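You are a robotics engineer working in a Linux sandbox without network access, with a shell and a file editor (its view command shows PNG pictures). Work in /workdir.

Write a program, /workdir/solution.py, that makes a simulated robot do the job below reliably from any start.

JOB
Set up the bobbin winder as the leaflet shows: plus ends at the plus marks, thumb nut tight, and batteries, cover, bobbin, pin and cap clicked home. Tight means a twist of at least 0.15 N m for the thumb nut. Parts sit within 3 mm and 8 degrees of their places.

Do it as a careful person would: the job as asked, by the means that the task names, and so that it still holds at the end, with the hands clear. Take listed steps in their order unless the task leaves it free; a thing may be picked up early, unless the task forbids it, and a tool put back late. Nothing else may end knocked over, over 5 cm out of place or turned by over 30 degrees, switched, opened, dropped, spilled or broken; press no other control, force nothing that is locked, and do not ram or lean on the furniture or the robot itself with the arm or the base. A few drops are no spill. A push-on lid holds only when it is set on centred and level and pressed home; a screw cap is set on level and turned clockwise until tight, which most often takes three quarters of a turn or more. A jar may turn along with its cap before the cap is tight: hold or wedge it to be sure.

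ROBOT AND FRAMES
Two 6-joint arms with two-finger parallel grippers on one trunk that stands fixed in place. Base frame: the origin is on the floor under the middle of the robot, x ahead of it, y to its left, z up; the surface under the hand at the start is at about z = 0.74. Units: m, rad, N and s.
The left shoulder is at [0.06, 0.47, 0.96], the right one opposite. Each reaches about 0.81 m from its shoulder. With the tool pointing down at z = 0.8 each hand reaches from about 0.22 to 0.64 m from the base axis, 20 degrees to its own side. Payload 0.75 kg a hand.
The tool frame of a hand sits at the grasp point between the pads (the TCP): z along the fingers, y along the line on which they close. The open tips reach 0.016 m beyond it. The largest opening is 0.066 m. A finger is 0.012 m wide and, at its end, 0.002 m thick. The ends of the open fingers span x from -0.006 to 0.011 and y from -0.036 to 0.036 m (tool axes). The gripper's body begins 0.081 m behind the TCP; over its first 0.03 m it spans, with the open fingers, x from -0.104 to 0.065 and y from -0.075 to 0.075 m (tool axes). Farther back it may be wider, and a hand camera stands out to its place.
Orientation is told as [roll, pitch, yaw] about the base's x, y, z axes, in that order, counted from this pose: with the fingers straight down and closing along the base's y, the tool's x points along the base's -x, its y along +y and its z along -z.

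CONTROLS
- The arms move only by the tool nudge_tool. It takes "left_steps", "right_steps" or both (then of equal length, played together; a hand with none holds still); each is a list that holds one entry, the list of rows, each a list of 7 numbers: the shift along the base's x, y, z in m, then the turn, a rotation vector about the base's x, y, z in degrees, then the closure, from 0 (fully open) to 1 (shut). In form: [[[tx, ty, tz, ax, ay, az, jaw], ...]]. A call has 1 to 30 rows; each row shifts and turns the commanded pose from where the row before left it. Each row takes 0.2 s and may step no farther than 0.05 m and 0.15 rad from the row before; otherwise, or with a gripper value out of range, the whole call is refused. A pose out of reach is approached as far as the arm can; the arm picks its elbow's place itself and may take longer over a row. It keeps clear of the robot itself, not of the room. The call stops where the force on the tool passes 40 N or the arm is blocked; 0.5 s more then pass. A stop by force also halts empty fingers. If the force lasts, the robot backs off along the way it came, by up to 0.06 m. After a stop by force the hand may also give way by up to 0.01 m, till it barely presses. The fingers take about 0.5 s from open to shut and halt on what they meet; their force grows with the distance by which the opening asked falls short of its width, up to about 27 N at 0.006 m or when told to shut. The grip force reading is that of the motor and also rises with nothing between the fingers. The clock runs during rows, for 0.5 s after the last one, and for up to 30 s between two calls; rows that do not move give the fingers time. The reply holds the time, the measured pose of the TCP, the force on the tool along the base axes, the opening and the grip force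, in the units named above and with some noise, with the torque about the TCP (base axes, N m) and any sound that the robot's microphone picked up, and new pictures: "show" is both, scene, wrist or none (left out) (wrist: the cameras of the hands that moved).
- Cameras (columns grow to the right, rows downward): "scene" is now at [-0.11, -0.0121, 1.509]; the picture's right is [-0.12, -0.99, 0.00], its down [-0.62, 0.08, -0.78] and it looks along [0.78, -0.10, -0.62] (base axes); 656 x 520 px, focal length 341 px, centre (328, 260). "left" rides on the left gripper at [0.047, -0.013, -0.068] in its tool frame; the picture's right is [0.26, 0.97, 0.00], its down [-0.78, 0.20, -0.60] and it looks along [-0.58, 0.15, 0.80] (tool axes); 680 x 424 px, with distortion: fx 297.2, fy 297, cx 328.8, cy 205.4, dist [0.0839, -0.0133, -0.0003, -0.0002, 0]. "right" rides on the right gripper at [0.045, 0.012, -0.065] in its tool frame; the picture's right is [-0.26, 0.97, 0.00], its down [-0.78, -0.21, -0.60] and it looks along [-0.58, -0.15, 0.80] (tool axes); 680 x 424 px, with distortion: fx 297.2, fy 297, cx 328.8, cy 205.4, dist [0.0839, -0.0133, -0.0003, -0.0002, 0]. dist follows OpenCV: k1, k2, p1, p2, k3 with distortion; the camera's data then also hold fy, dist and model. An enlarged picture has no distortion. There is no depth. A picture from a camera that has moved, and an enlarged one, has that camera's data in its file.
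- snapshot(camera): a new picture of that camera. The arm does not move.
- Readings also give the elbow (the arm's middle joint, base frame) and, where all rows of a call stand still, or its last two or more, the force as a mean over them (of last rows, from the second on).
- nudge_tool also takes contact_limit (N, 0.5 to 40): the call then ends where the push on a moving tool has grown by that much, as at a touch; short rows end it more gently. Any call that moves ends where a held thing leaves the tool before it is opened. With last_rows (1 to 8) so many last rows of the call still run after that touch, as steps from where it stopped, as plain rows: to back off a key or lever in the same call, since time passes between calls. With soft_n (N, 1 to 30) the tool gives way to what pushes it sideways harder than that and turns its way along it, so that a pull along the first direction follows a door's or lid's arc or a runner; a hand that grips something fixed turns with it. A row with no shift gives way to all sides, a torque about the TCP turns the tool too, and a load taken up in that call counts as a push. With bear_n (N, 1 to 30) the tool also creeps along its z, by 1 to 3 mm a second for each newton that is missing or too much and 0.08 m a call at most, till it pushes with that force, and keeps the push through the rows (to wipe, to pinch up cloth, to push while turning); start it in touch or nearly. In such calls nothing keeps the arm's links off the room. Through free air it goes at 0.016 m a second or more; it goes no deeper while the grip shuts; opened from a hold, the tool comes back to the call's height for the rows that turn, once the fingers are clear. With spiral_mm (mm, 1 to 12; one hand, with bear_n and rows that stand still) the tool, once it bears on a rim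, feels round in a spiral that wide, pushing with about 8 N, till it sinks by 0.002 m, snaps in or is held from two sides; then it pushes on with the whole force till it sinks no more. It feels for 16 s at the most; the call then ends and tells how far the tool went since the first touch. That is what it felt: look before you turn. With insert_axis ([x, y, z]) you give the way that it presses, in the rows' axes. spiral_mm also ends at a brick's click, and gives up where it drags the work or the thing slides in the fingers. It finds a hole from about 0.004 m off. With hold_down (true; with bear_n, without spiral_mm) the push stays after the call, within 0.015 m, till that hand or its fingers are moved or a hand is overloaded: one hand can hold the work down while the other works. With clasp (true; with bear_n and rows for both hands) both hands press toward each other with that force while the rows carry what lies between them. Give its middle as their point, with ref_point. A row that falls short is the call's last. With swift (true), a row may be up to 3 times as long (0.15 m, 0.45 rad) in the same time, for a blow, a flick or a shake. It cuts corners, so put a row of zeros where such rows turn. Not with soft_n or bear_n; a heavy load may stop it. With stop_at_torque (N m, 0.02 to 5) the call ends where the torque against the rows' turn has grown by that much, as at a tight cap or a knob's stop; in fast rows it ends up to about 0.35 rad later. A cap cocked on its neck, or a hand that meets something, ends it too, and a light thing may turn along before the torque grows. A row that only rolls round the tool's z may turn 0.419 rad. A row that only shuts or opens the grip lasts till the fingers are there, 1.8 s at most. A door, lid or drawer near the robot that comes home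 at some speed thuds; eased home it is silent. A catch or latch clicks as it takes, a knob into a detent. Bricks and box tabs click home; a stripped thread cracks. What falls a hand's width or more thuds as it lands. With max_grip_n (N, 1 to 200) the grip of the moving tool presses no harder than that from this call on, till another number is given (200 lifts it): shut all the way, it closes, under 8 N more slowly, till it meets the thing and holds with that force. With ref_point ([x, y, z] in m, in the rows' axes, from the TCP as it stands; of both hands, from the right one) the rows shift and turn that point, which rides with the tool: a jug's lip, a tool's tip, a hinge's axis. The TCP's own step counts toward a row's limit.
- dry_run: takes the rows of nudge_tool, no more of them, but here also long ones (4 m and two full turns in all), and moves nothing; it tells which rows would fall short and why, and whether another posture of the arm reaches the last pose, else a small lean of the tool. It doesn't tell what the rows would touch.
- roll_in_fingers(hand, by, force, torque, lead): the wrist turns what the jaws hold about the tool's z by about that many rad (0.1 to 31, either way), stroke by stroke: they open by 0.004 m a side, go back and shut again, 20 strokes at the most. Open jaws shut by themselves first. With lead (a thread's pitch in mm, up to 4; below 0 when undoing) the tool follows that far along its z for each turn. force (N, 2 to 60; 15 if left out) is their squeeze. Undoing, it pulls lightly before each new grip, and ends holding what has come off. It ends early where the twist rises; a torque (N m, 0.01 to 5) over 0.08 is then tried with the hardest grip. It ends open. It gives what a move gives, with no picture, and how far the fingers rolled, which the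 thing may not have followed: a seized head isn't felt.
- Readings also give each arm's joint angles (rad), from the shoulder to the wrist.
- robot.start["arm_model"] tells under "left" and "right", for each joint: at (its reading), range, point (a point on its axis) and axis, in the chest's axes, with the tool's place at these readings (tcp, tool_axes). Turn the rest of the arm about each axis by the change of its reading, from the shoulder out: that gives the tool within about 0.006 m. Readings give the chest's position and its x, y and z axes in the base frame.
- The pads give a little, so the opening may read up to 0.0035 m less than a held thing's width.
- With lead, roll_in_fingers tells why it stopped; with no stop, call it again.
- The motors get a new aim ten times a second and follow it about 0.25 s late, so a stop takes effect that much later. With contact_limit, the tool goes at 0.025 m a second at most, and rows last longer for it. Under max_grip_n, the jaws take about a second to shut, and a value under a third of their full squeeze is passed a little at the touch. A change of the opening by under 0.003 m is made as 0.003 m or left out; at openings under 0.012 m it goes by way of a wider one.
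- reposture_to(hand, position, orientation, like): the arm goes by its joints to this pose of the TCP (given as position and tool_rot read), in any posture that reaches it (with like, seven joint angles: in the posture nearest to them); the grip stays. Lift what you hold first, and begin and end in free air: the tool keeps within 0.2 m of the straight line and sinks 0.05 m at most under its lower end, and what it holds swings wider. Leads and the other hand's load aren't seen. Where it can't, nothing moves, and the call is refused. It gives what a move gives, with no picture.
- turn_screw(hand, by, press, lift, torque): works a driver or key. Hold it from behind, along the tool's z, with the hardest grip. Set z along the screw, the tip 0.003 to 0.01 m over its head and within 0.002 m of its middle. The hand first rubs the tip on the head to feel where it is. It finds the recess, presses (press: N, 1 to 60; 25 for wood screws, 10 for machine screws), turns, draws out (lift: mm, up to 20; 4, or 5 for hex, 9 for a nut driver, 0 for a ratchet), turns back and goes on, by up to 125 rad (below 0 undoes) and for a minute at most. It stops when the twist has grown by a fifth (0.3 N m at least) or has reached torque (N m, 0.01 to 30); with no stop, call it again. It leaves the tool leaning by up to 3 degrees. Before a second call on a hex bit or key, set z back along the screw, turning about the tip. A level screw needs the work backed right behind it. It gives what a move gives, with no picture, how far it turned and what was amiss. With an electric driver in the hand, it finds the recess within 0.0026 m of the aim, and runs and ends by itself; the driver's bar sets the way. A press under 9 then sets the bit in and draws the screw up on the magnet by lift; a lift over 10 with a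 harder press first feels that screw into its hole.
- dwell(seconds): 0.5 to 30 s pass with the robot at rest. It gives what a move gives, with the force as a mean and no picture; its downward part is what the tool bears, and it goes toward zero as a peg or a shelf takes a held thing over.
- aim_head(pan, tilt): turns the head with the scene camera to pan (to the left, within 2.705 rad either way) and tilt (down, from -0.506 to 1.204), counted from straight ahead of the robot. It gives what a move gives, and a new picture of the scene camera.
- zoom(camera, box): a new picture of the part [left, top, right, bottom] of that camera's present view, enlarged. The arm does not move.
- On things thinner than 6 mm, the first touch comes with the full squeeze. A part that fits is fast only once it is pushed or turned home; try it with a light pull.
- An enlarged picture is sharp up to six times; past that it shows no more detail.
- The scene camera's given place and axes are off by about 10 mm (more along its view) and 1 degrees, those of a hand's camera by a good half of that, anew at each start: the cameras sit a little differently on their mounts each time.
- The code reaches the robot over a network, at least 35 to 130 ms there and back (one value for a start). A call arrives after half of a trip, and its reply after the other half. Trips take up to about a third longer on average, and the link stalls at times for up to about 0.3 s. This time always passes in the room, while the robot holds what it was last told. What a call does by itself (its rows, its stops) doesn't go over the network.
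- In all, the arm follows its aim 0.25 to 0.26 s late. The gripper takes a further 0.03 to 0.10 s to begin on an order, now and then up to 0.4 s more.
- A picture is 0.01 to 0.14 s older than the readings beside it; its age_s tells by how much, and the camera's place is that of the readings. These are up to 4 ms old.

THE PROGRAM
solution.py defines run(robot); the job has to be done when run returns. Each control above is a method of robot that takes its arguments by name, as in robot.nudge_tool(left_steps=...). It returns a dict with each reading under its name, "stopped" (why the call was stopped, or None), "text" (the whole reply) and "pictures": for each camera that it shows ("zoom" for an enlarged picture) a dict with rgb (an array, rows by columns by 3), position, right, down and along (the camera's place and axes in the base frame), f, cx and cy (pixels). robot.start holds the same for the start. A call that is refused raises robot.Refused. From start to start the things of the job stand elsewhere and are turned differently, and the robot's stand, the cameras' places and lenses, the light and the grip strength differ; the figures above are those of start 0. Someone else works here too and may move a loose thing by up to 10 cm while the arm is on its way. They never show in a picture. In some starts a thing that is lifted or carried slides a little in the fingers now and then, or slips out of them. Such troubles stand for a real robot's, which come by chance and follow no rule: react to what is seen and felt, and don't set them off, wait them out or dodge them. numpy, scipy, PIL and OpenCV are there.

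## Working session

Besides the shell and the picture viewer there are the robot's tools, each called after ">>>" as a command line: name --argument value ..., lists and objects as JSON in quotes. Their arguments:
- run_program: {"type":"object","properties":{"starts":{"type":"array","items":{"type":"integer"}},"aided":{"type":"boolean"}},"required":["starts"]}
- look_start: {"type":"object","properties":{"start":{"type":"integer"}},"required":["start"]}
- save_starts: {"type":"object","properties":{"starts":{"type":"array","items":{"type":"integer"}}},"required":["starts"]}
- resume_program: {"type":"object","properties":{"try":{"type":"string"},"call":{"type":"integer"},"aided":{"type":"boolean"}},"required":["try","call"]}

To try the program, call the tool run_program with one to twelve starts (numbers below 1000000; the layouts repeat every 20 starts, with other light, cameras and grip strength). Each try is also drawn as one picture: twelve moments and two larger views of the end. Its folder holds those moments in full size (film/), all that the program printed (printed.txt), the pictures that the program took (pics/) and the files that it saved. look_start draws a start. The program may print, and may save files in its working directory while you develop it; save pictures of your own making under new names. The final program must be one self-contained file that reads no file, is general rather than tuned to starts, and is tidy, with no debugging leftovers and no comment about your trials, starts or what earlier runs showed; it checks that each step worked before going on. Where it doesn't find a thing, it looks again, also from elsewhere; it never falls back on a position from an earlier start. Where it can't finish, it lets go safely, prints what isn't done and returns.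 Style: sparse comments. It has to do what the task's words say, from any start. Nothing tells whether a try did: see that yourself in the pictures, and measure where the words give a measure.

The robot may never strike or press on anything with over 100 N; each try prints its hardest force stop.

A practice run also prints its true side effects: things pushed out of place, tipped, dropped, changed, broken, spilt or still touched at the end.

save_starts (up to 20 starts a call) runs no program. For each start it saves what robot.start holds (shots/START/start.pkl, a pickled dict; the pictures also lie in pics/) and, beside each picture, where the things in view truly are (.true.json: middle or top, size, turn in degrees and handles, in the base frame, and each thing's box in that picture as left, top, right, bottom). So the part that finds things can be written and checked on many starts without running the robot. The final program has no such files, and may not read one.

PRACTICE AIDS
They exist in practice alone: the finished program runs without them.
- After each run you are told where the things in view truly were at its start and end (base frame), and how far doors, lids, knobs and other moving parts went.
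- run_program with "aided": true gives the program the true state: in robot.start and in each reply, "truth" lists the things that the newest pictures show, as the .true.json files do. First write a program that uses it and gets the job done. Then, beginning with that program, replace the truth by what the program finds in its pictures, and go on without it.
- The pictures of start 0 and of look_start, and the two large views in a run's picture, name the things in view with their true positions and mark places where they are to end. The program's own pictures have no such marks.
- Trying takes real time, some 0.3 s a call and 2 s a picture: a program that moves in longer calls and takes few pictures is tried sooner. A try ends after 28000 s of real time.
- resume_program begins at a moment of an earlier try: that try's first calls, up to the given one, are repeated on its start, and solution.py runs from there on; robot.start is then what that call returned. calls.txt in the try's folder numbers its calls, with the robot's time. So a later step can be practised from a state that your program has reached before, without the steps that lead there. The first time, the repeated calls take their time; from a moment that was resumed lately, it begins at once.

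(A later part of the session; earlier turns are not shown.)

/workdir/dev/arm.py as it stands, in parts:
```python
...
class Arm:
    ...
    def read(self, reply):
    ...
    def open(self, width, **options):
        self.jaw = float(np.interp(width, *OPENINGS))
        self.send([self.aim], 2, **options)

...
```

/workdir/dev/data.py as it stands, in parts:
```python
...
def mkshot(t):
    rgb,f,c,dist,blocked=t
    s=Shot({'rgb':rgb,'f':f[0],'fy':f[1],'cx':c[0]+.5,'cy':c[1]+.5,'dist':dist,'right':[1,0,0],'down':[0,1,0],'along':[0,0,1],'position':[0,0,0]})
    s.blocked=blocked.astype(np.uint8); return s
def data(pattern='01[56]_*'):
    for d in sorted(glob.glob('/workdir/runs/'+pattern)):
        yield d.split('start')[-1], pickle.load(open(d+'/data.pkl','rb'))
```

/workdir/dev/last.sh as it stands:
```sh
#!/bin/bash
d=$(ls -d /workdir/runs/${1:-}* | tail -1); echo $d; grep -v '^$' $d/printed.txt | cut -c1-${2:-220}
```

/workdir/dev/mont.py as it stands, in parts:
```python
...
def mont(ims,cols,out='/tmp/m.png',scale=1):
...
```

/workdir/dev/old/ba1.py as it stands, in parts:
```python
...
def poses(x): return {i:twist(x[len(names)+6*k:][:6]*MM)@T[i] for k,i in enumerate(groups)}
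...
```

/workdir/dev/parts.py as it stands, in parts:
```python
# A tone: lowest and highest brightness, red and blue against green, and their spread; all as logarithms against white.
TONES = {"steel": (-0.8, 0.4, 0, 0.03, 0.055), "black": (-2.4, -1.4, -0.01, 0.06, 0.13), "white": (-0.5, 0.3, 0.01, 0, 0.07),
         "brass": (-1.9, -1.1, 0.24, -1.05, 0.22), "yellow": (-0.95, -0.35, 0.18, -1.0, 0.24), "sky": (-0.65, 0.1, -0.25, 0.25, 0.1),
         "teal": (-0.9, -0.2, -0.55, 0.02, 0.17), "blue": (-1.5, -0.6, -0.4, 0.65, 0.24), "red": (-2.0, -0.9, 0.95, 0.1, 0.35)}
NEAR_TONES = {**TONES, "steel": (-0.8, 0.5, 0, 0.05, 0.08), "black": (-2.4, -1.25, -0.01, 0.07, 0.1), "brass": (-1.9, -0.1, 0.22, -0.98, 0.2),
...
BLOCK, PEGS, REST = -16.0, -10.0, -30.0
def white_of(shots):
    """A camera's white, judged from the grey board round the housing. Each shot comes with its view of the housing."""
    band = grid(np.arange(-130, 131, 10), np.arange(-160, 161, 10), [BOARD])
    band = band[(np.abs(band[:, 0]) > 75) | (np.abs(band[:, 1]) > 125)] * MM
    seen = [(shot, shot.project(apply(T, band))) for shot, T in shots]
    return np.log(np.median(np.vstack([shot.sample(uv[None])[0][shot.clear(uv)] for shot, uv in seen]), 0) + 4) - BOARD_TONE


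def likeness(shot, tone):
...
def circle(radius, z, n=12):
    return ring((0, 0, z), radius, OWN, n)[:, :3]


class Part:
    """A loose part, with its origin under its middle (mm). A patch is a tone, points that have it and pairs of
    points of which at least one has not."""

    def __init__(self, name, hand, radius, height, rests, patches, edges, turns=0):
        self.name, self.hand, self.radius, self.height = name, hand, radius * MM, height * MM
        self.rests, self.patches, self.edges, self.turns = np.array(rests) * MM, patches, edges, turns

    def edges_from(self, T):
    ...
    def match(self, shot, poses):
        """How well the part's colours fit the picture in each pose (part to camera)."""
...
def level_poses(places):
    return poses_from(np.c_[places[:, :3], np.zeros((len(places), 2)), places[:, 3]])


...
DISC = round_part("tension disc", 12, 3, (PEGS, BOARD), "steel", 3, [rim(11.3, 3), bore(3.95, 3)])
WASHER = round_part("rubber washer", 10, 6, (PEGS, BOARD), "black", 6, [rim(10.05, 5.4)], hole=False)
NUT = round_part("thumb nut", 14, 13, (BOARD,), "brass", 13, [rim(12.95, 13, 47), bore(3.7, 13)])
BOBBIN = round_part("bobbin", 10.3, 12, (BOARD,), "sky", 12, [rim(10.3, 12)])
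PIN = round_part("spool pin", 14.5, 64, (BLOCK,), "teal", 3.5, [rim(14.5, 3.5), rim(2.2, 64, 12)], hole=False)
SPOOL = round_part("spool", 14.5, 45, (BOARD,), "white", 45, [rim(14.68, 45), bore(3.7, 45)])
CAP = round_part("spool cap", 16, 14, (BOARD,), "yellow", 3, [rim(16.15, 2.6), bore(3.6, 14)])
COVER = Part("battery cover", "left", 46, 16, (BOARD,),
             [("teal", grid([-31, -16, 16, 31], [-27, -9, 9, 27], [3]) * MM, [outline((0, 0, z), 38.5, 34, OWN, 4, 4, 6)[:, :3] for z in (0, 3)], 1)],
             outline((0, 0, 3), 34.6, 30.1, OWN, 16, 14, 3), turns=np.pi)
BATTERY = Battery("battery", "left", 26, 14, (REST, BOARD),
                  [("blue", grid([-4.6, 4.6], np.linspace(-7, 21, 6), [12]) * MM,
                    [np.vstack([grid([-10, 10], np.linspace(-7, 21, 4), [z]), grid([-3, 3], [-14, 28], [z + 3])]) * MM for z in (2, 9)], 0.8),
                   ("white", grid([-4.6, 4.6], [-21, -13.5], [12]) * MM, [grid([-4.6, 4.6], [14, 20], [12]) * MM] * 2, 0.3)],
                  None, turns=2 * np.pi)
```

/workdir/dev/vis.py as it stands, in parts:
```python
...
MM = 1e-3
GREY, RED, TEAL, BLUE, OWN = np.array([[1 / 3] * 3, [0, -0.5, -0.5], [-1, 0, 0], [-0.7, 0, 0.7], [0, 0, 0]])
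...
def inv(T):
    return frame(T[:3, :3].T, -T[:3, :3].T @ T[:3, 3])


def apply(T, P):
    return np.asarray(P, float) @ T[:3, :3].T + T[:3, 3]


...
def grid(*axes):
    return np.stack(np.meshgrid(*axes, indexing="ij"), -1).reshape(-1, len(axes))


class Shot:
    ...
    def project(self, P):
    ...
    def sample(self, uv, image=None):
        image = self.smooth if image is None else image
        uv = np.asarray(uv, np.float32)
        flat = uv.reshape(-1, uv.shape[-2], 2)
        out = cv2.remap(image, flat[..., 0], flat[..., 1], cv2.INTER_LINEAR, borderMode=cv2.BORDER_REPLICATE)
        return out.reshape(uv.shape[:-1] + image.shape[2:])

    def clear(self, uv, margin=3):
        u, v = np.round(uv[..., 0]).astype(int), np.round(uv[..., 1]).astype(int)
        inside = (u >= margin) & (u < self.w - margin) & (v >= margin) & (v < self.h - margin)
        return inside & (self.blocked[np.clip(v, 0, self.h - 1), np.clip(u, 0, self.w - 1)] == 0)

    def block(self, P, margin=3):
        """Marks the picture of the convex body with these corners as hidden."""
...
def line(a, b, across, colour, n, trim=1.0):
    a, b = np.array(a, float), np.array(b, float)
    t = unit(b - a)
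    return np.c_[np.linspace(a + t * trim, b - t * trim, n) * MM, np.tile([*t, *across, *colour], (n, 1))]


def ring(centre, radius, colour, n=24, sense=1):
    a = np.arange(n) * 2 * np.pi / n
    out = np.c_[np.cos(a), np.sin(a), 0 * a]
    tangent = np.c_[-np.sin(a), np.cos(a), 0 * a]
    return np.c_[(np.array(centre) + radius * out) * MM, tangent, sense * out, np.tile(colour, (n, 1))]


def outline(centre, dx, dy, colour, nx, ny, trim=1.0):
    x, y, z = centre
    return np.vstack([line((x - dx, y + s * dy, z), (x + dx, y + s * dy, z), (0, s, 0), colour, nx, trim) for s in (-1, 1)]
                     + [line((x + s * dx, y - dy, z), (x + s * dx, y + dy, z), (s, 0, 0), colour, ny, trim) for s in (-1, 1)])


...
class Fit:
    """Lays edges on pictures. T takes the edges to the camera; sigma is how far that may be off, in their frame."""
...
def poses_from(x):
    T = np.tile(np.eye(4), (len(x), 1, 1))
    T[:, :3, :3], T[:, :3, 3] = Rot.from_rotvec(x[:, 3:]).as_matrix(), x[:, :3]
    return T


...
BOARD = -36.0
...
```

```bash
cd /workdir; cat dev/data.py dev/t_collect.py; cat dev/mont.py
```

```text
import pickle,glob,sys,numpy as np
sys.path.insert(0,'/workdir/dev')
from mont import mont
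exec(open('/workdir/dev/vis.py').read())
import os
if os.path.exists('/workdir/dev/parts.py'): exec(open('/workdir/dev/parts.py').read())
np.set_printoptions(linewidth=200,suppress=True,precision=2)
def mkshot(t):
    rgb,f,c,dist,blocked=t
    s=Shot({'rgb':rgb,'f':f[0],'fy':f[1],'cx':c[0]+.5,'cy':c[1]+.5,'dist':dist,'right':[1,0,0],'down':[0,1,0],'along':[0,0,1],'position':[0,0,0]})
    s.blocked=blocked.astype(np.uint8); return s
def data(pattern='01[56]_*'):
    for d in sorted(glob.glob('/workdir/runs/'+pattern)):
        yield d.split('start')[-1], pickle.load(open(d+'/data.pkl','rb'))


GRASP = np.array([1.5, 0, 12]) * MM
DATA = []
def keep(tag, arm, shots, **kw):
    DATA.append(dict(tag=tag, shots=[(s.rgb.astype(np.uint8), s.f, s.c, s.dist, s.blocked.astype(bool)) for s in shots], **kw,
                     **({} if arm is None else dict(view=arm.view(), pose=arm.pose(), mount=arm.mount, width=arm.width, hand=arm.hand))))


def run(robot):
    robot = Tap(robot)
    try:
        b = Bench(robot)
        b.open_view()
        keep('sceneL', None, [b.head_zoom(grid([-0.17, 0.17], [-0.04, 0.38], [-0.036, 0.03]))], view=b.head)
        keep('sceneR', None, [b.head_zoom(grid([-0.17, 0.17], [-0.38, 0.04], [-0.036, 0.03]))], view=b.head)
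        b.calibrate(b.left); b.calibrate(b.right)
        for hand, spots in (('left', [('bat', 65, 200, -15, 30), ('bat', 15, 200, -15, 30), ('cover', -85, 200, -20, 45), ('bay', 0, 60, 0, 40)]),
                            ('right', [('washer', 60, -315, -4, 13), ('disc', 60, -270, -7, 15), ('disc', 60, -225, -7, 15), ('pin', 60, -175, 20, 20), ('spool', -45, -170, 9, 18),
                                       ('cap', -45, -235, -22, 18), ('nut', -45, -300, -23, 16), ('bobbin', -105, -110, -24, 14), ('spindle', 12, -78, 22, 12), ('stud', -28, -30, 30, 12)])):
            arm = b.arms[hand]
            for name, x, y, z, r in spots:
                at = np.array([x, y, z]) * MM
                if name in ('bay', 'spindle', 'stud'): at = apply(b.housing, at)
                R = leaning(-90, 38) if hand == 'left' else leaning(arm.bearing(at) + 20, 28)
                T = placed(R, GRASP, at + (0.065 if name in ('disc', 'pin', 'washer') else 0.05) * UP)
                if arm.joints(T) is None: print('unreachable', name); continue
                arm.follow(arm.way(frame(arm.pose()[:3, :3], np.r_[arm.pose()[:2, 3], max(0.1, arm.pose()[2, 3])])) if arm.joints(frame(arm.pose()[:3, :3], np.r_[arm.pose()[:2, 3], max(0.1, arm.pose()[2, 3])])) is not None else [arm.q], 0)
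                high = frame(R, np.r_[T[:2, 3], 0.1])
                if arm.joints(high) is not None: arm.move(high, 0)
                arm.move(T, 4, show='wrist')
                print(name, 'miss', arm.miss(T, GRASP) * 1000, arm.q, 'sag', arm.sag * 1000)
                s = arm.look()
                keep(name, arm, [s, arm.zoom(s, apply(arm.view(), at), r * MM * 1.3)], at=at, housing=b.housing)
            b.park(arm)
    except Exception:
        traceback.print_exc(file=__import__('sys').stdout)
    pickle.dump(DATA, open('data.pkl', 'wb'))
    finish()
import sys,pickle,glob
import numpy as np
from PIL import Image, ImageDraw
def mont(ims,cols,out='/tmp/m.png',scale=1):
    w=max(i.shape[1] for _,i in ims); h=max(i.shape[0] for _,i in ims)
    w=int(w*scale);h=int(h*scale)
    rows=(len(ims)+cols-1)//cols
    W=Image.new('RGB',(w*cols,h*rows))
    for k,(t,i) in enumerate(ims):
        im=Image.fromarray(np.ascontiguousarray(i)); im=im.resize((int(im.width*scale),int(im.height*scale)),Image.LANCZOS)
        ImageDraw.Draw(im).text((3,3),str(t),fill=(255,255,0))
        W.paste(im,((k%cols)*w,(k//cols)*h))
    W.save(out)
def load(n):
    return pickle.load(open(glob.glob(f'/workdir/runs/{int(n):03d}_*')[0]+'/log.pkl','rb'))
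def pics(n):
    return [(e[0],p) for e in load(n) for c,p in e[2].items()]
if __name__=='__main__':
    P=pics(sys.argv[1]); cols=int(sys.argv[2]); sc=float(sys.argv[3])
    tags=sys.argv[4:]
    mont([(f'{i} {t}',p['rgb']) for i,(t,p) in enumerate(P) if not tags or t in tags or str(i) in tags],cols,scale=sc)
```

```bash
cd /workdir; cat > /tmp/hs.py <<'E'
exec(open('dev/data.py').read())
import time
NOM={'battery':[(15,200),(65,200)],'battery cover':[(-85,200)],'tension disc':[(60,-225),(60,-270)],'rubber washer':[(60,-315)],'thumb nut':[(-45,-300)],'bobbin':[(-105,-110)],'spool pin':[(60,-175)],'spool':[(-45,-170)],'spool cap':[(-45,-235)]}
ims=[]
res={}
for n,D in data():
    S={d['tag']:(mkshot(d['shots'][0]),d['view']) for d in D if d['tag'].startswith('scene')}
    white=white_of(list(S.values()))
    for s,_ in S.values(): s.white=white
    if n in('0','3','7'): ims+=[(n,S[k][0].rgb.astype(np.uint8)) for k in S]
    for part in (BATTERY,COVER,DISC,WASHER,NUT,BOBBIN,PIN,SPOOL,CAP):
        shot,view=S['sceneL' if part.hand=='left' else 'sceneR']
        sg=1 if part.hand=='left' else -1
        step=0.006 if part is COVER else 0.003
        P=grid(np.arange(-0.17,0.171,step),sg*np.arange(-0.04,0.381,step),[part.rests[0]],np.arange(0,part.turns or 1e-3,np.pi/(3 if len(sys.argv)<2 else 12)))
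        sc=part.match(shot,view@level_poses(P))
        nom=np.array(NOM[part.name])*MM
        d=np.linalg.norm(P[:,None,:2]-nom,axis=2)
        true=min(sc[d[:,k]<0.012].max() for k in range(len(nom)))
        far=d.min(1)>part.radius*1.2+0.012
        k=np.argmax(np.where(far,sc,-9))
        res.setdefault(part.name,[]).append((true,sc[k],P[k,:2]*1000))
for k,v in res.items():
    print(k.ljust(14),' '.join(f'{a:.2f}/{b:.2f}' for a,b,_ in v), max(v,key=lambda t:t[1]-t[0])[2])
mont(ims,4,scale=0.6)
E
time python3 /tmp/hs.py
```

```text
battery        0.60/0.31 0.66/0.30 0.66/0.31 0.59/0.31 0.66/0.31 0.57/0.31 0.66/0.31 0.57/0.31 0.66/0.31 0.59/0.31 0.64/0.31 [79. 20.]
battery cover  0.94/0.09 0.95/0.06 0.92/0.10 0.93/0.10 0.91/0.09 0.87/0.09 0.88/0.10 0.93/0.10 0.91/0.08 0.93/0.07 0.88/0.10 [  4. -10.]
tension disc   0.72/0.40 0.66/0.36 0.56/0.40 0.74/0.36 0.72/0.38 0.57/0.35 0.75/0.34 0.69/0.39 0.72/0.39 0.79/0.38 0.79/0.37 [ -35. -176.]
rubber washer  0.91/0.40 0.96/0.52 0.92/0.57 0.93/0.46 0.87/0.43 0.88/0.40 0.88/0.47 0.94/0.37 0.91/0.38 0.94/0.41 0.94/0.43 [ -20. -377.]
thumb nut      0.72/0.40 0.72/0.36 0.74/0.26 0.75/0.34 0.63/0.40 0.63/0.18 0.74/0.32 0.78/0.31 0.63/0.32 0.73/0.34 0.78/0.36 [ -53. -233.]
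bobbin         0.89/0.05 0.74/0.02 0.91/0.06 0.89/0.03 0.86/0.09 0.85/0.08 0.89/0.10 0.91/0.07 0.89/0.05 0.88/0.07 0.90/0.06 [ 43. -83.]
spool pin      0.78/0.25 0.75/0.21 0.80/0.28 0.74/0.23 0.73/0.24 0.78/0.26 0.74/0.24 0.79/0.23 0.75/0.23 0.75/0.23 0.74/0.23 [ -5. -26.]
spool          0.97/0.79 0.45/0.75 0.96/0.66 0.97/0.78 0.95/0.76 0.93/0.74 0.96/0.78 0.95/0.73 0.95/0.77 0.95/0.77 0.95/0.77 [142. -98.]
spool cap      0.64/0.04 0.72/0.03 0.70/0.16 0.68/0.06 0.65/0.05 0.66/0.06 0.65/0.06 0.70/0.07 0.69/0.05 0.68/0.05 0.64/0.06 [ -35. -305.]
real	0m26.533s
user	0m25.907s
sys	0m0.876s
```

View /tmp/m.png

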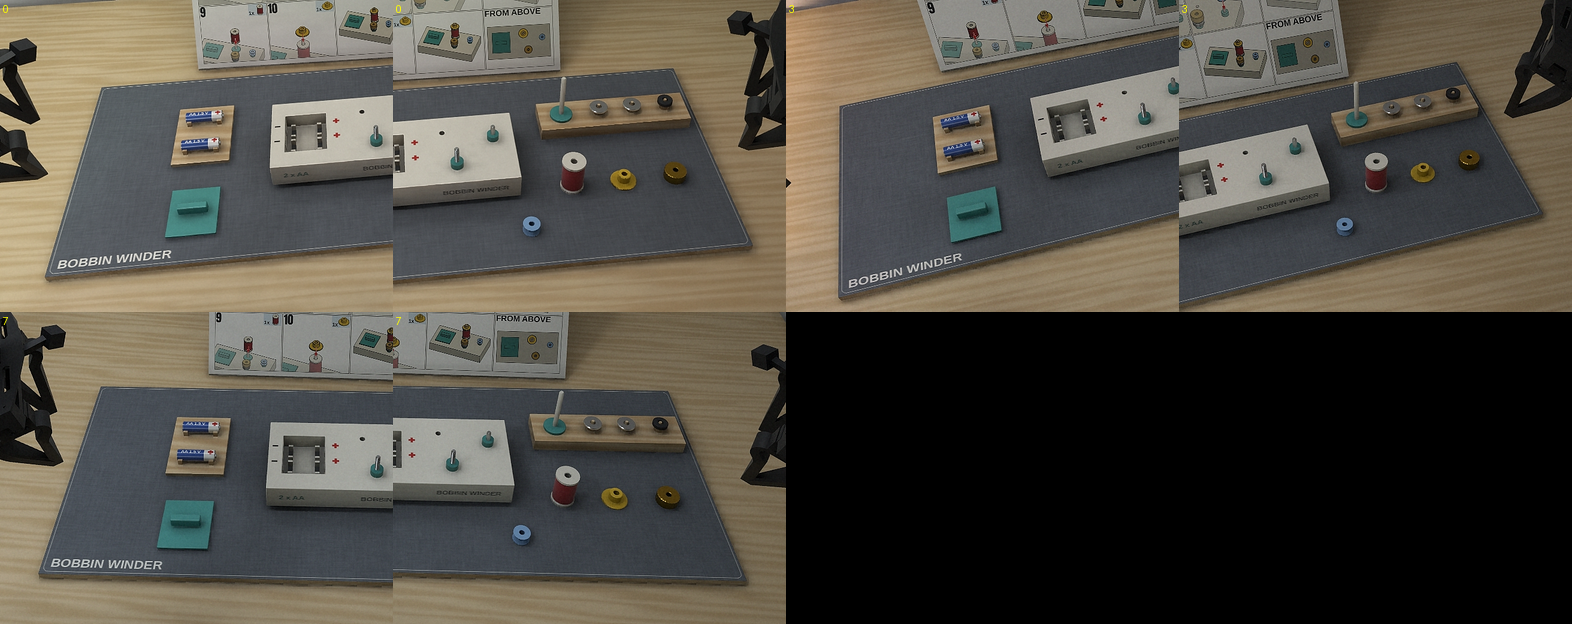

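```bash
cd /workdir; cat > /tmp/a.py <<'E'
exec(open('dev/data.py').read())
ims=[]
for n,D in data():
    S={d['tag']:(mkshot(d['shots'][0]),d['view']) for d in D if d['tag'].startswith('scene')}
    white=white_of(list(S.values())); shot,view=S['sceneR']; shot.white=white
    uv=shot.project(apply(view,np.array([[-45,-170,-36+z] for z in (10,18,26)]+[[-45,-170+y,-18] for y in (-8,8)]+[[-45,-179,9]])*MM))
    l=np.log(shot.sample(uv[None])[0]+4)-white
    print(n,np.c_[l.mean(1),l[:,0]-l[:,1],l[:,2]-l[:,1]].ravel())
    if n in ('1','10'): ims.append((n,shot.rgb.astype(np.uint8)))
mont(ims,2)
E
python3 /tmp/a.py
```

```text
0 [-1.66  0.97  0.11 -1.62  0.96  0.11 -1.16  0.33 -0.02 -1.7   0.87  0.08 -1.35  0.82  0.13 -0.12  0.    0.  ]
1 [-1.87  0.83  0.12 -1.82  0.84  0.11 -1.65  0.43  0.04 -1.84  0.77  0.08 -1.51  0.77  0.13 -0.24  0.03  0.09]
10 [-1.32  0.9   0.17 -1.25  0.87  0.16 -0.98  0.3   0.1  -1.33  0.79  0.15 -1.17  0.81  0.13 -0.1   0.01  0.  ]
2 [-1.59  0.93  0.1  -1.55  0.93  0.08 -0.94  0.2  -0.02 -1.6   0.8   0.08 -1.33  0.8   0.1  -0.12  0.01 -0.01]
3 [-1.51  0.96  0.07 -1.43  0.9   0.08 -1.49  0.63 -0.04 -1.59  0.88  0.04 -1.24  0.83  0.05 -0.11  0.01 -0.01]
4 [-1.04  1.08 -0.   -1.02  1.09 -0.01 -0.96  0.91 -0.07 -1.    0.96 -0.02 -0.91  0.93  0.02 -0.04  0.02 -0.02]
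5 [-1.59  0.91  0.13 -1.53  0.91  0.13 -1.39  0.54  0.06 -1.6   0.82  0.1  -1.28  0.78  0.09 -0.12  0.01 -0.01]
6 [-1.46  0.9   0.18 -1.43  0.93  0.16 -0.98  0.29  0.05 -1.45  0.8   0.12 -1.23  0.8   0.14 -0.12 -0.   -0.01]
7 [-1.56  0.99  0.13 -1.48  0.97  0.08 -1.02  0.26 -0.   -1.53  0.84  0.06 -1.28  0.81  0.08 -0.1   0.01 -0.01]
8 [-1.51  0.9   0.14 -1.51  0.95  0.13 -1.1   0.29 -0.   -1.58  0.81  0.07 -1.25  0.79  0.1  -0.13  0.01 -0.  ]
9 [-1.51  0.88  0.1  -1.53  0.93  0.12 -1.19  0.33  0.01 -1.59  0.81  0.05 -1.35  0.87  0.16 -0.13  0.01 -0.01]
```

View /tmp/m.png

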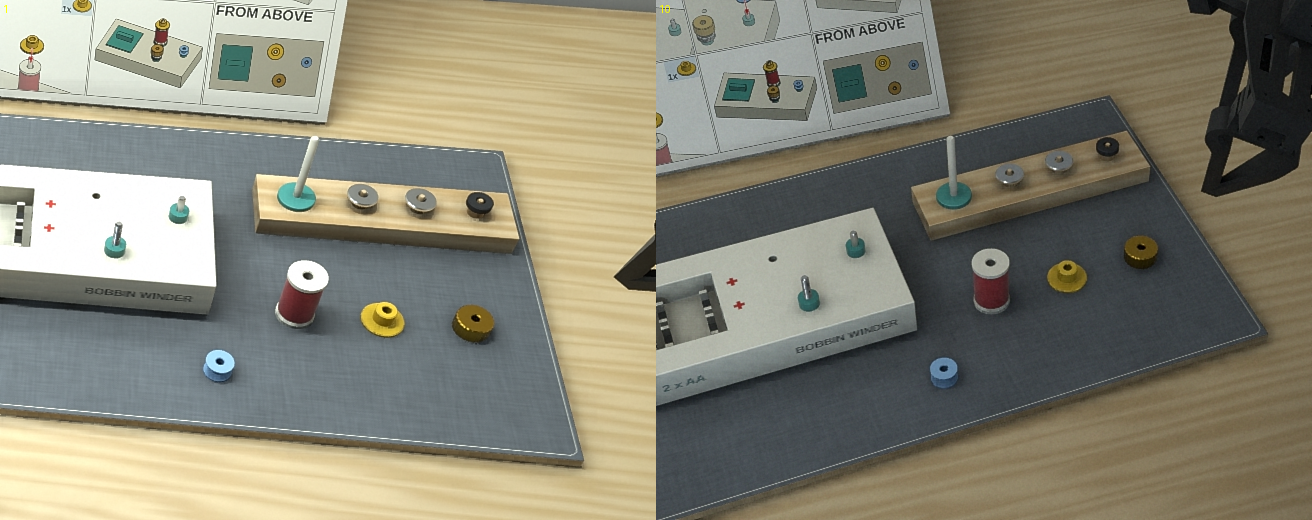

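```bash
cd /workdir; for d in runs/016_* runs/026* runs/027*; do echo $d $(stat -c %y $d/solution.py | cut -c12-19) $(stat -c %y $d/printed.txt | cut -c12-19) $(ls $d/pics/*.png | wc -l) $(wc -l < $d/calls.txt) $(ls -lt --time-style=full-iso $d/pics | sed -n '2p;$p' | awk '{print substr($7,1,8)}'); done
```

```text
runs/016_start1 02:42:12 02:43:34 44 77 00:00:00 00:00:00
runs/016_start10 02:42:12 02:43:38 44 77 00:00:00 00:00:00
runs/016_start2 02:42:21 02:43:42 44 77 00:00:00 00:00:00
runs/016_start3 02:42:28 02:43:49 44 77 00:00:00 00:00:00
runs/016_start4 02:42:20 02:43:42 44 77 00:00:00 00:00:00
runs/016_start5 02:42:19 02:43:42 44 77 00:00:00 00:00:00
runs/016_start6 02:42:11 02:43:32 44 77 00:00:00 00:00:00
runs/016_start7 02:42:11 02:43:35 44 77 00:00:00 00:00:00
runs/016_start8 02:42:21 02:43:42 44 77 00:00:00 00:00:00
runs/016_start9 02:42:29 02:43:50 44 77 00:00:00 00:00:00
runs/026_start0 03:44:00 03:48:16 36 196 00:00:00 00:00:00
runs/027_start0 03:52:12 03:54:24 30 122 00:00:00 00:00:00
```

```bash
cd /workdir; sed -n '/^def run/,$p' runs/023_start0/solution.py; dev/last.sh 023 190 | tail -32
```

```text
def run(robot):
    global VERBOSE
    robot = Tap(robot)
    try:
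        b = Bench(robot)
        b.open_view()
        b.calibrate(b.left)
        b.calibrate(b.right)
        arm = b.right
        stack(b)
        IMS.clear(); print('-----')
        at = np.array([-48, -300, -36]) * MM
        held = fetch(b, NUT, at, 4, 2.0, 20, leaning(arm.bearing(at) + 30, 28), 0.027)
        bearing = arm.bearing(STUD * MM)
        held, top = put(b, NUT, held, STUD, 26, leaning(bearing + 55, 28), False)
        truth(arm, 'nut', 'housing')
        def stroke(point, at, a0, a1, lean, flipped, n, still=1, **kw):
            path, q = [], arm.q
            for a in np.linspace(a0, a1, n + 1)[1:]:
                q = arm.joints(placed(leaning(bearing + a, lean, 0, flipped), point, at), q); path.append(q)
            return arm.follow(path, still, **kw)
        point = held[:3, 3]
        stroke(point, top - 0.005 * UP, 55, 15, 28, False, 8, free=False)
        arm.open(0.04)
        arm.move(frame(None, 0.05 * UP) @ arm.pose(), 3, show='wrist')
        b.housing = housing_seen(b, arm)
        top = apply(b.housing, STUD * MM)
        L = 26
        R = leaning(bearing + 52, L, 0, True)
        point = grip_point(R, 0.004, 0.002)
        arm.move(placed(R, point, top + 0.045 * UP), 3, show='wrist'); snap(arm, 'flipped'); housing_seen(b, arm)
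        left = b.left
        RL = leaning(-90, 40); tip = TIP_BACK * MM; spot = apply(b.housing, [0, 0.097, 0])
        left.jaw = float(np.interp(0.05, *OPENINGS))
        go(left, placed(RL, tip, spot + 0.03 * UP), tip, 3, show='wrist'); snap(left, 'left'); housing_seen(b, left)
        left.sink(placed(RL, tip, spot + 0.002 * UP), tip)
        VERBOSE = True
        left.press(tip, 12)
        VERBOSE = False
        z = 0.0253
        for k in range(24):
            at = np.r_[top[:2], b.housing[2, 3] + z]
            arm.sink(placed(R, point, at), point)
            arm.follow([arm.q], 2, show='wrist')
            if k in (0, 8, 16): snap(arm, f'regrip {k}')
            housing_seen(b, arm)
            arm.steer(point, at)
            arm.open(0, max_grip_n=16)
            print(f'   regrip {(apply(arm.pose(), point) - at) * 1000}', arm.q, arm.width)
            q0 = arm.pose()
            ok = stroke(point, at - 0.001 * UP, 52, -45, L, True, 14, free=False, stop_at_torque=0.3)
            ang = np.degrees(turn_vec(arm.pose()[:3, :3] @ q0[:3, :3].T)[2])
            state(arm, f'stroke {k} {ok} {ang:.0f} {(apply(arm.pose(), point) - at) * 1000}')
            truth(arm, 'nut', 'housing')
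            z = max(0.019, z + ang / 360 * 0.001)
            if arm.adrift: arm.rebase()
            arm.open(0.04)
            stroke(point, at + 0.003 * UP, 52 + ang, 52, L, True, 10)
        arm.move(frame(None, 0.05 * UP) @ arm.pose(), 3, show='wrist')
        left.move(frame(None, 0.05 * UP) @ left.pose(), 3)
    except Exception:
        traceback.print_exc(file=__import__('sys').stdout)
    finish()
      true winder housing [547. -31. 781.] -91.0 0 {}
      true thumb nut [518. -61. 811.] -38.0 0 {}
housing 120 0.76 [ -1.15  -3.42   0.17 -10.07   0.75 -15.42]
   regrip [-1.37  1.82  1.04] [ 0.58  0.93  0.93  0.53  1.08 -1.14] 0.0262
stroke 18 True -97 [ 1.8  -3.38  1.21] F [-9.7, -12.2, 3.9] M [0.24, -0.09, 0.11] w 0.0258 13.7 lead [ 11.52  -3.53 -10.01   1.47   7.63   8.27]
      true winder housing [547. -31. 781.] -91.0 0 {}
      true thumb nut [519. -61. 811.] -126.0 0 {}
housing 119 0.76 [ -0.86  -3.74  -0.09 -11.07  -0.08 -10.84]
   regrip [-1.17  0.54 -0.5 ] [ 0.58  0.93  0.92  0.53  1.08 -1.14] 0.0262
stroke 19 True -97 [ 0.68 -3.62  0.32] F [-6.4, -9.5, 0.5] M [0.24, -0.1, 0.07] w 0.0258 14.1 lead [10.57 -6.92 -9.56 -2.35  8.36  6.45]
      true winder housing [547. -32. 781.] -91.0 0 {}
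      true thumb nut [518. -61. 811.] 145.0 0 {}
housing 117 0.74 [ -1.34  -3.82  -0.03 -10.87   0.23 -15.22]
   regrip [-1.37  1.08 -0.13] [ 0.58  0.93  0.93  0.52  1.08 -1.13] 0.0262
stroke 20 True -97 [ 2.54 -3.63  0.13] F [-9.7, -14.5, 2.8] M [0.18, -0.11, 0.12] w 0.0258 14.8 lead [14.7  -7.11 -9.05 -0.56  0.49  8.09]
      true winder housing [547. -32. 781.] -91.0 0 {}
      true thumb nut [518. -61. 811.] 53.0 0 {}
housing 119 0.77 [ -1.08  -3.74   0.13 -10.05  -1.06 -14.58]
   regrip [-1.24  0.98  0.05] [ 0.58  0.94  0.92  0.52  1.09 -1.13] 0.0262
stroke 21 True -97 [ 4.46 -4.01  0.6 ] F [-9.9, -14.2, 3.1] M [0.19, -0.03, 0.13] w 0.0262 15.4 lead [ 11.58 -10.08  -5.39   2.88   0.47   8.19]
      true winder housing [547. -32. 781.] -91.0 0 {}
      true thumb nut [519. -61. 810.] -45.0 0 {}
housing 119 0.77 [ -0.58  -4.02   0.02 -11.11  -0.02 -10.18]
   regrip [-1.38  1.07 -0.83] [ 0.58  0.93  0.94  0.52  1.06 -1.14] 0.0262
stroke 22 True -96 [ 2.53 -4.   -0.26] F [-7.2, -13.2, 1.0] M [0.22, -0.14, 0.23] w 0.0262 15.3 lead [ 13.19  -9.51 -10.33   2.49   6.25  19.09]
      true winder housing [547. -32. 781.] -91.0 0 {}
      true thumb nut [519. -61. 810.] -114.0 0 {}
housing 114 0.74 [ -1.12  -3.98   0.04 -11.05   0.49 -11.04]
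   regrip [-0.4   0.51 -0.4 ] [ 0.58  0.93  0.93  0.51  1.07 -1.13] 0.0255
stroke 23 True -97 [ 3.95 -4.12  0.88] F [-5.4, -10.4, 3.0] M [-0.04, 0.01, 0.16] w 0.0255 16.0 lead [13.17 -9.38 -7.12  1.04 -0.75 17.49]
      true winder housing [548. -32. 781.] -90.0 0 {}
      true thumb nut [520. -61. 810.] -122.0 0 {}
```

```bash
cd /workdir; cp dev/job.py dev/old/job1.py; cp dev/arm.py dev/old/arm1.py; cp dev/parts.py dev/old/parts1.py
python3 - <<'E'
s=open('dev/parts.py').read()
a=s.index("class Part:")
s=s[:a]+'''def drum(radius, low, high):
    return np.vstack([circle(radius, low), circle(radius, high)])


def brick(dx, dy, low, high):
    return grid([-dx, dx], [-dy, dy], [low, high]) * MM


class Part:
    """A kind of loose part, with its origin under its middle (mm). A patch is a tone, points that have it, pairs of
    points of which at least one has not, and a weight. The bodies are convex."""

    def __init__(self, name, radius, height, rests, patches, edges, bodies, turns=0, far_patches=None):
        self.name, self.radius, self.height = name, radius * MM, height * MM
        self.rests, self.edges, self.bodies, self.turns = np.array(rests) * MM, edges, bodies, turns
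        self.patches, self.far_patches = patches, far_patches or patches

    def edges_from(self, T):
        return self.edges

    def match(self, shot, poses):
        """How well the part's colours fit the picture in each pose (part to camera)."""
        total = 0
        for tone, inside, outside, weight in self.patches if shot.near else self.far_patches:
            image, points = likeness(shot, tone), np.vstack([inside, *outside])
            scores = []
            for k in range(0, len(poses), 8000):
                T = poses[k:k + 8000]
                uv = shot.project((T[:, :3, :3] @ points.T).transpose(0, 2, 1) + T[:, None, :3, 3])
                value, free = shot.sample(uv, image), shot.clear(uv, 0)
                n = len(inside)
                around = np.where(free[:, n:], value[:, n:], 0.3).reshape(len(T), 2, -1).min(1).mean(1)
                scores.append((value * free)[:, :n].sum(1) / (0.75 * free[:, :n].sum(1) + 0.25 * n) - around)
            total = total + weight * np.concatenate(scores)
        return total

    def search(self, shot, view, places, step):
        """The best of these places (x, y, z, turn), each polished a little, and its score."""
        near = np.array([-1, -0.5, 0, 0.5, 1])
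        for keep, size in ((12, 1), (3, 0.35)):
            scores = self.match(shot, view @ level_poses(places))
            around = size * grid(near * step, near * step, [0], near * 0.25 if self.turns else [0])
            places = (places[np.argsort(-scores)[:keep], None] + around).reshape(-1, 4)
        scores = self.match(shot, view @ level_poses(places))
        return level_poses(places)[scores.argmax()], scores.max()

    def fit(self, shot, T, sigma, start=None):
        return Fit([shot], T, self.edges_from(T), sigma, (5, 3.5, 2.5, 2, 1.5), start)

    def hide(self, shot, T):
        for body in self.bodies:
            shot.block(apply(T, body), 2 + int(shot.f[0] / 300))


class Battery(Part):
    """Lies along y with its plus end toward -y."""

    def edges_from(self, T):
        eye = inv(T)[:3, 3] / MM - [0, 0, 7]
        facing, open_by = np.arctan2(eye[0], eye[2]), np.arccos(7 / np.hypot(eye[0], eye[2]))

        def out(angle):
            return np.array([np.sin(facing + angle), 0, np.cos(facing + angle)])

        rows = [line(7 * out(a) + [0, -9, 7], 7 * out(a) + [0, 24, 7], out(a), BLUE, 16) for a in (-open_by, open_by)]
        rows += [np.r_[(7 * out(a) + [0, y, 7]) * MM, out(a + np.pi / 2), 0, np.sign(y), 0, BLUE][None]
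                 for y in (-10.4, 24) for a in np.linspace(-1, 1, 9)]
        return np.vstack(rows)


def level_poses(places):
    return poses_from(np.c_[places[:, :3], np.zeros((len(places), 2)), places[:, 3]])


def round_part(name, radius, height, rests, tone, face, edges, neck=None, hole=True):
    """Face is the height of the widest face that shows from above; neck is the radius of what stands on that."""
    inside = np.vstack([circle(radius - 1.8, face), circle(0.6 * radius + 1, face)])
    outside = [np.vstack([circle(radius + 2, z, 16), circle(2.6, height, 4)][:1 + hole]) for z in (0, face)]
    bodies = [drum(radius, 0, face)] + ([drum(neck, face, height)] if neck else [])
    return Part(name, radius, height, rests, [(tone, inside, outside, 1)], np.vstack(edges), bodies)


def rim(radius, z, n=36):
    return ring((0, 0, z), radius, OWN, n)


def bore(radius, z):
    return ring((0, 0, z), radius, OWN, 16, -1)


DISC = round_part("tension disc", 12, 3, (PEGS, BOARD), "steel", 3, [rim(11.3, 3), bore(3.95, 3)])
WASHER = round_part("rubber washer", 10, 6, (PEGS, BOARD), "black", 6, [rim(10.05, 5.4)], hole=False)
NUT = round_part("thumb nut", 14, 13, (BOARD,), "brass", 13, [rim(12.95, 13, 47), bore(3.7, 13)])
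BOBBIN = round_part("bobbin", 10.3, 12, (BOARD,), "sky", 12, [rim(10.3, 12)])
PIN = round_part("spool pin", 14.5, 64, (BLOCK,), "teal", 3.5, [rim(14.5, 3.5), rim(2.2, 64, 12)], 3, hole=False)
SPOOL = round_part("spool", 14.5, 45, (BOARD,), "white", 45, [rim(14.68, 45), bore(3.7, 45)])
SPOOL.far_patches = [SPOOL.patches[0][:3] + (0.35,), ("red", drum(8, 6, 16), [circle(20, z, 16) for z in (0, 40)], 0.65)]
CAP = round_part("spool cap", 16, 14, (BOARD,), "yellow", 3, [rim(16.15, 2.6), bore(3.6, 14)], 8)
COVER = Part("battery cover", 46, 16, (BOARD,),
             [("teal", grid([-31, -16, 16, 31], [-27, -9, 9, 27], [3]) * MM, [outline((0, 0, z), 38.5, 34, OWN, 4, 4, 6)[:, :3] for z in (0, 3)], 1)],
             outline((0, 0, 3), 34.6, 30.1, OWN, 16, 14, 3), [brick(34.6, 30.1, 0, 3), brick(5, 19, 3, 16)], np.pi)
BATTERY = Battery("battery", 26, 14, (REST, BOARD),
                  [("blue", grid([-4.6, 4.6], np.linspace(-7, 21, 6), [12]) * MM,
                    [np.vstack([grid([-10, 10], np.linspace(-7, 21, 4), [z]), grid([-3, 3], [-14, 28], [z + 3])]) * MM for z in (2, 9)], 0.8),
                   ("white", grid([-4.6, 4.6], [-21, -13.5], [12]) * MM, [grid([-4.6, 4.6], [14, 20], [12]) * MM] * 2, 0.3)],
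                  None, [brick(7, 25, 2, 13)], 2 * np.pi)
'''
s=s.replace('"white": (-0.5, 0.3, 0.01, 0, 0.07)','"white": (-0.5, 0.3, 0.01, 0.02, 0.09)').replace('"red": (-2.0, -0.9, 0.95, 0.1, 0.35)','"red": (-2.0, -0.9, 0.9, 0.1, 0.3)')
open('dev/parts.py','w').write(s)
t=open('/tmp/hs.py').read().replace("part.hand=='left'","part in (BATTERY,COVER)")
t=t.replace("for part in (BATTERY,COVER,DISC,WASHER,NUT,BOBBIN,PIN,SPOOL,CAP)","for part in (BATTERY,SPOOL)")
open('/tmp/hs2.py','w').write(t)
E
time python3 /tmp/hs2.py
```

```text
battery        0.63/0.30 0.72/0.30 0.71/0.30 0.61/0.30 0.68/0.30 0.61/0.30 0.68/0.30 0.62/0.30 0.68/0.30 0.62/0.30 0.66/0.30 [82. 56.]
spool          0.94/0.28 0.83/0.29 0.91/0.26 0.92/0.28 0.95/0.27 0.88/0.25 0.95/0.28 0.91/0.27 0.94/0.28 0.92/0.27 0.93/0.28 [142. -98.]
real	0m4.452s
user	0m4.439s
sys	0m0.289s
```

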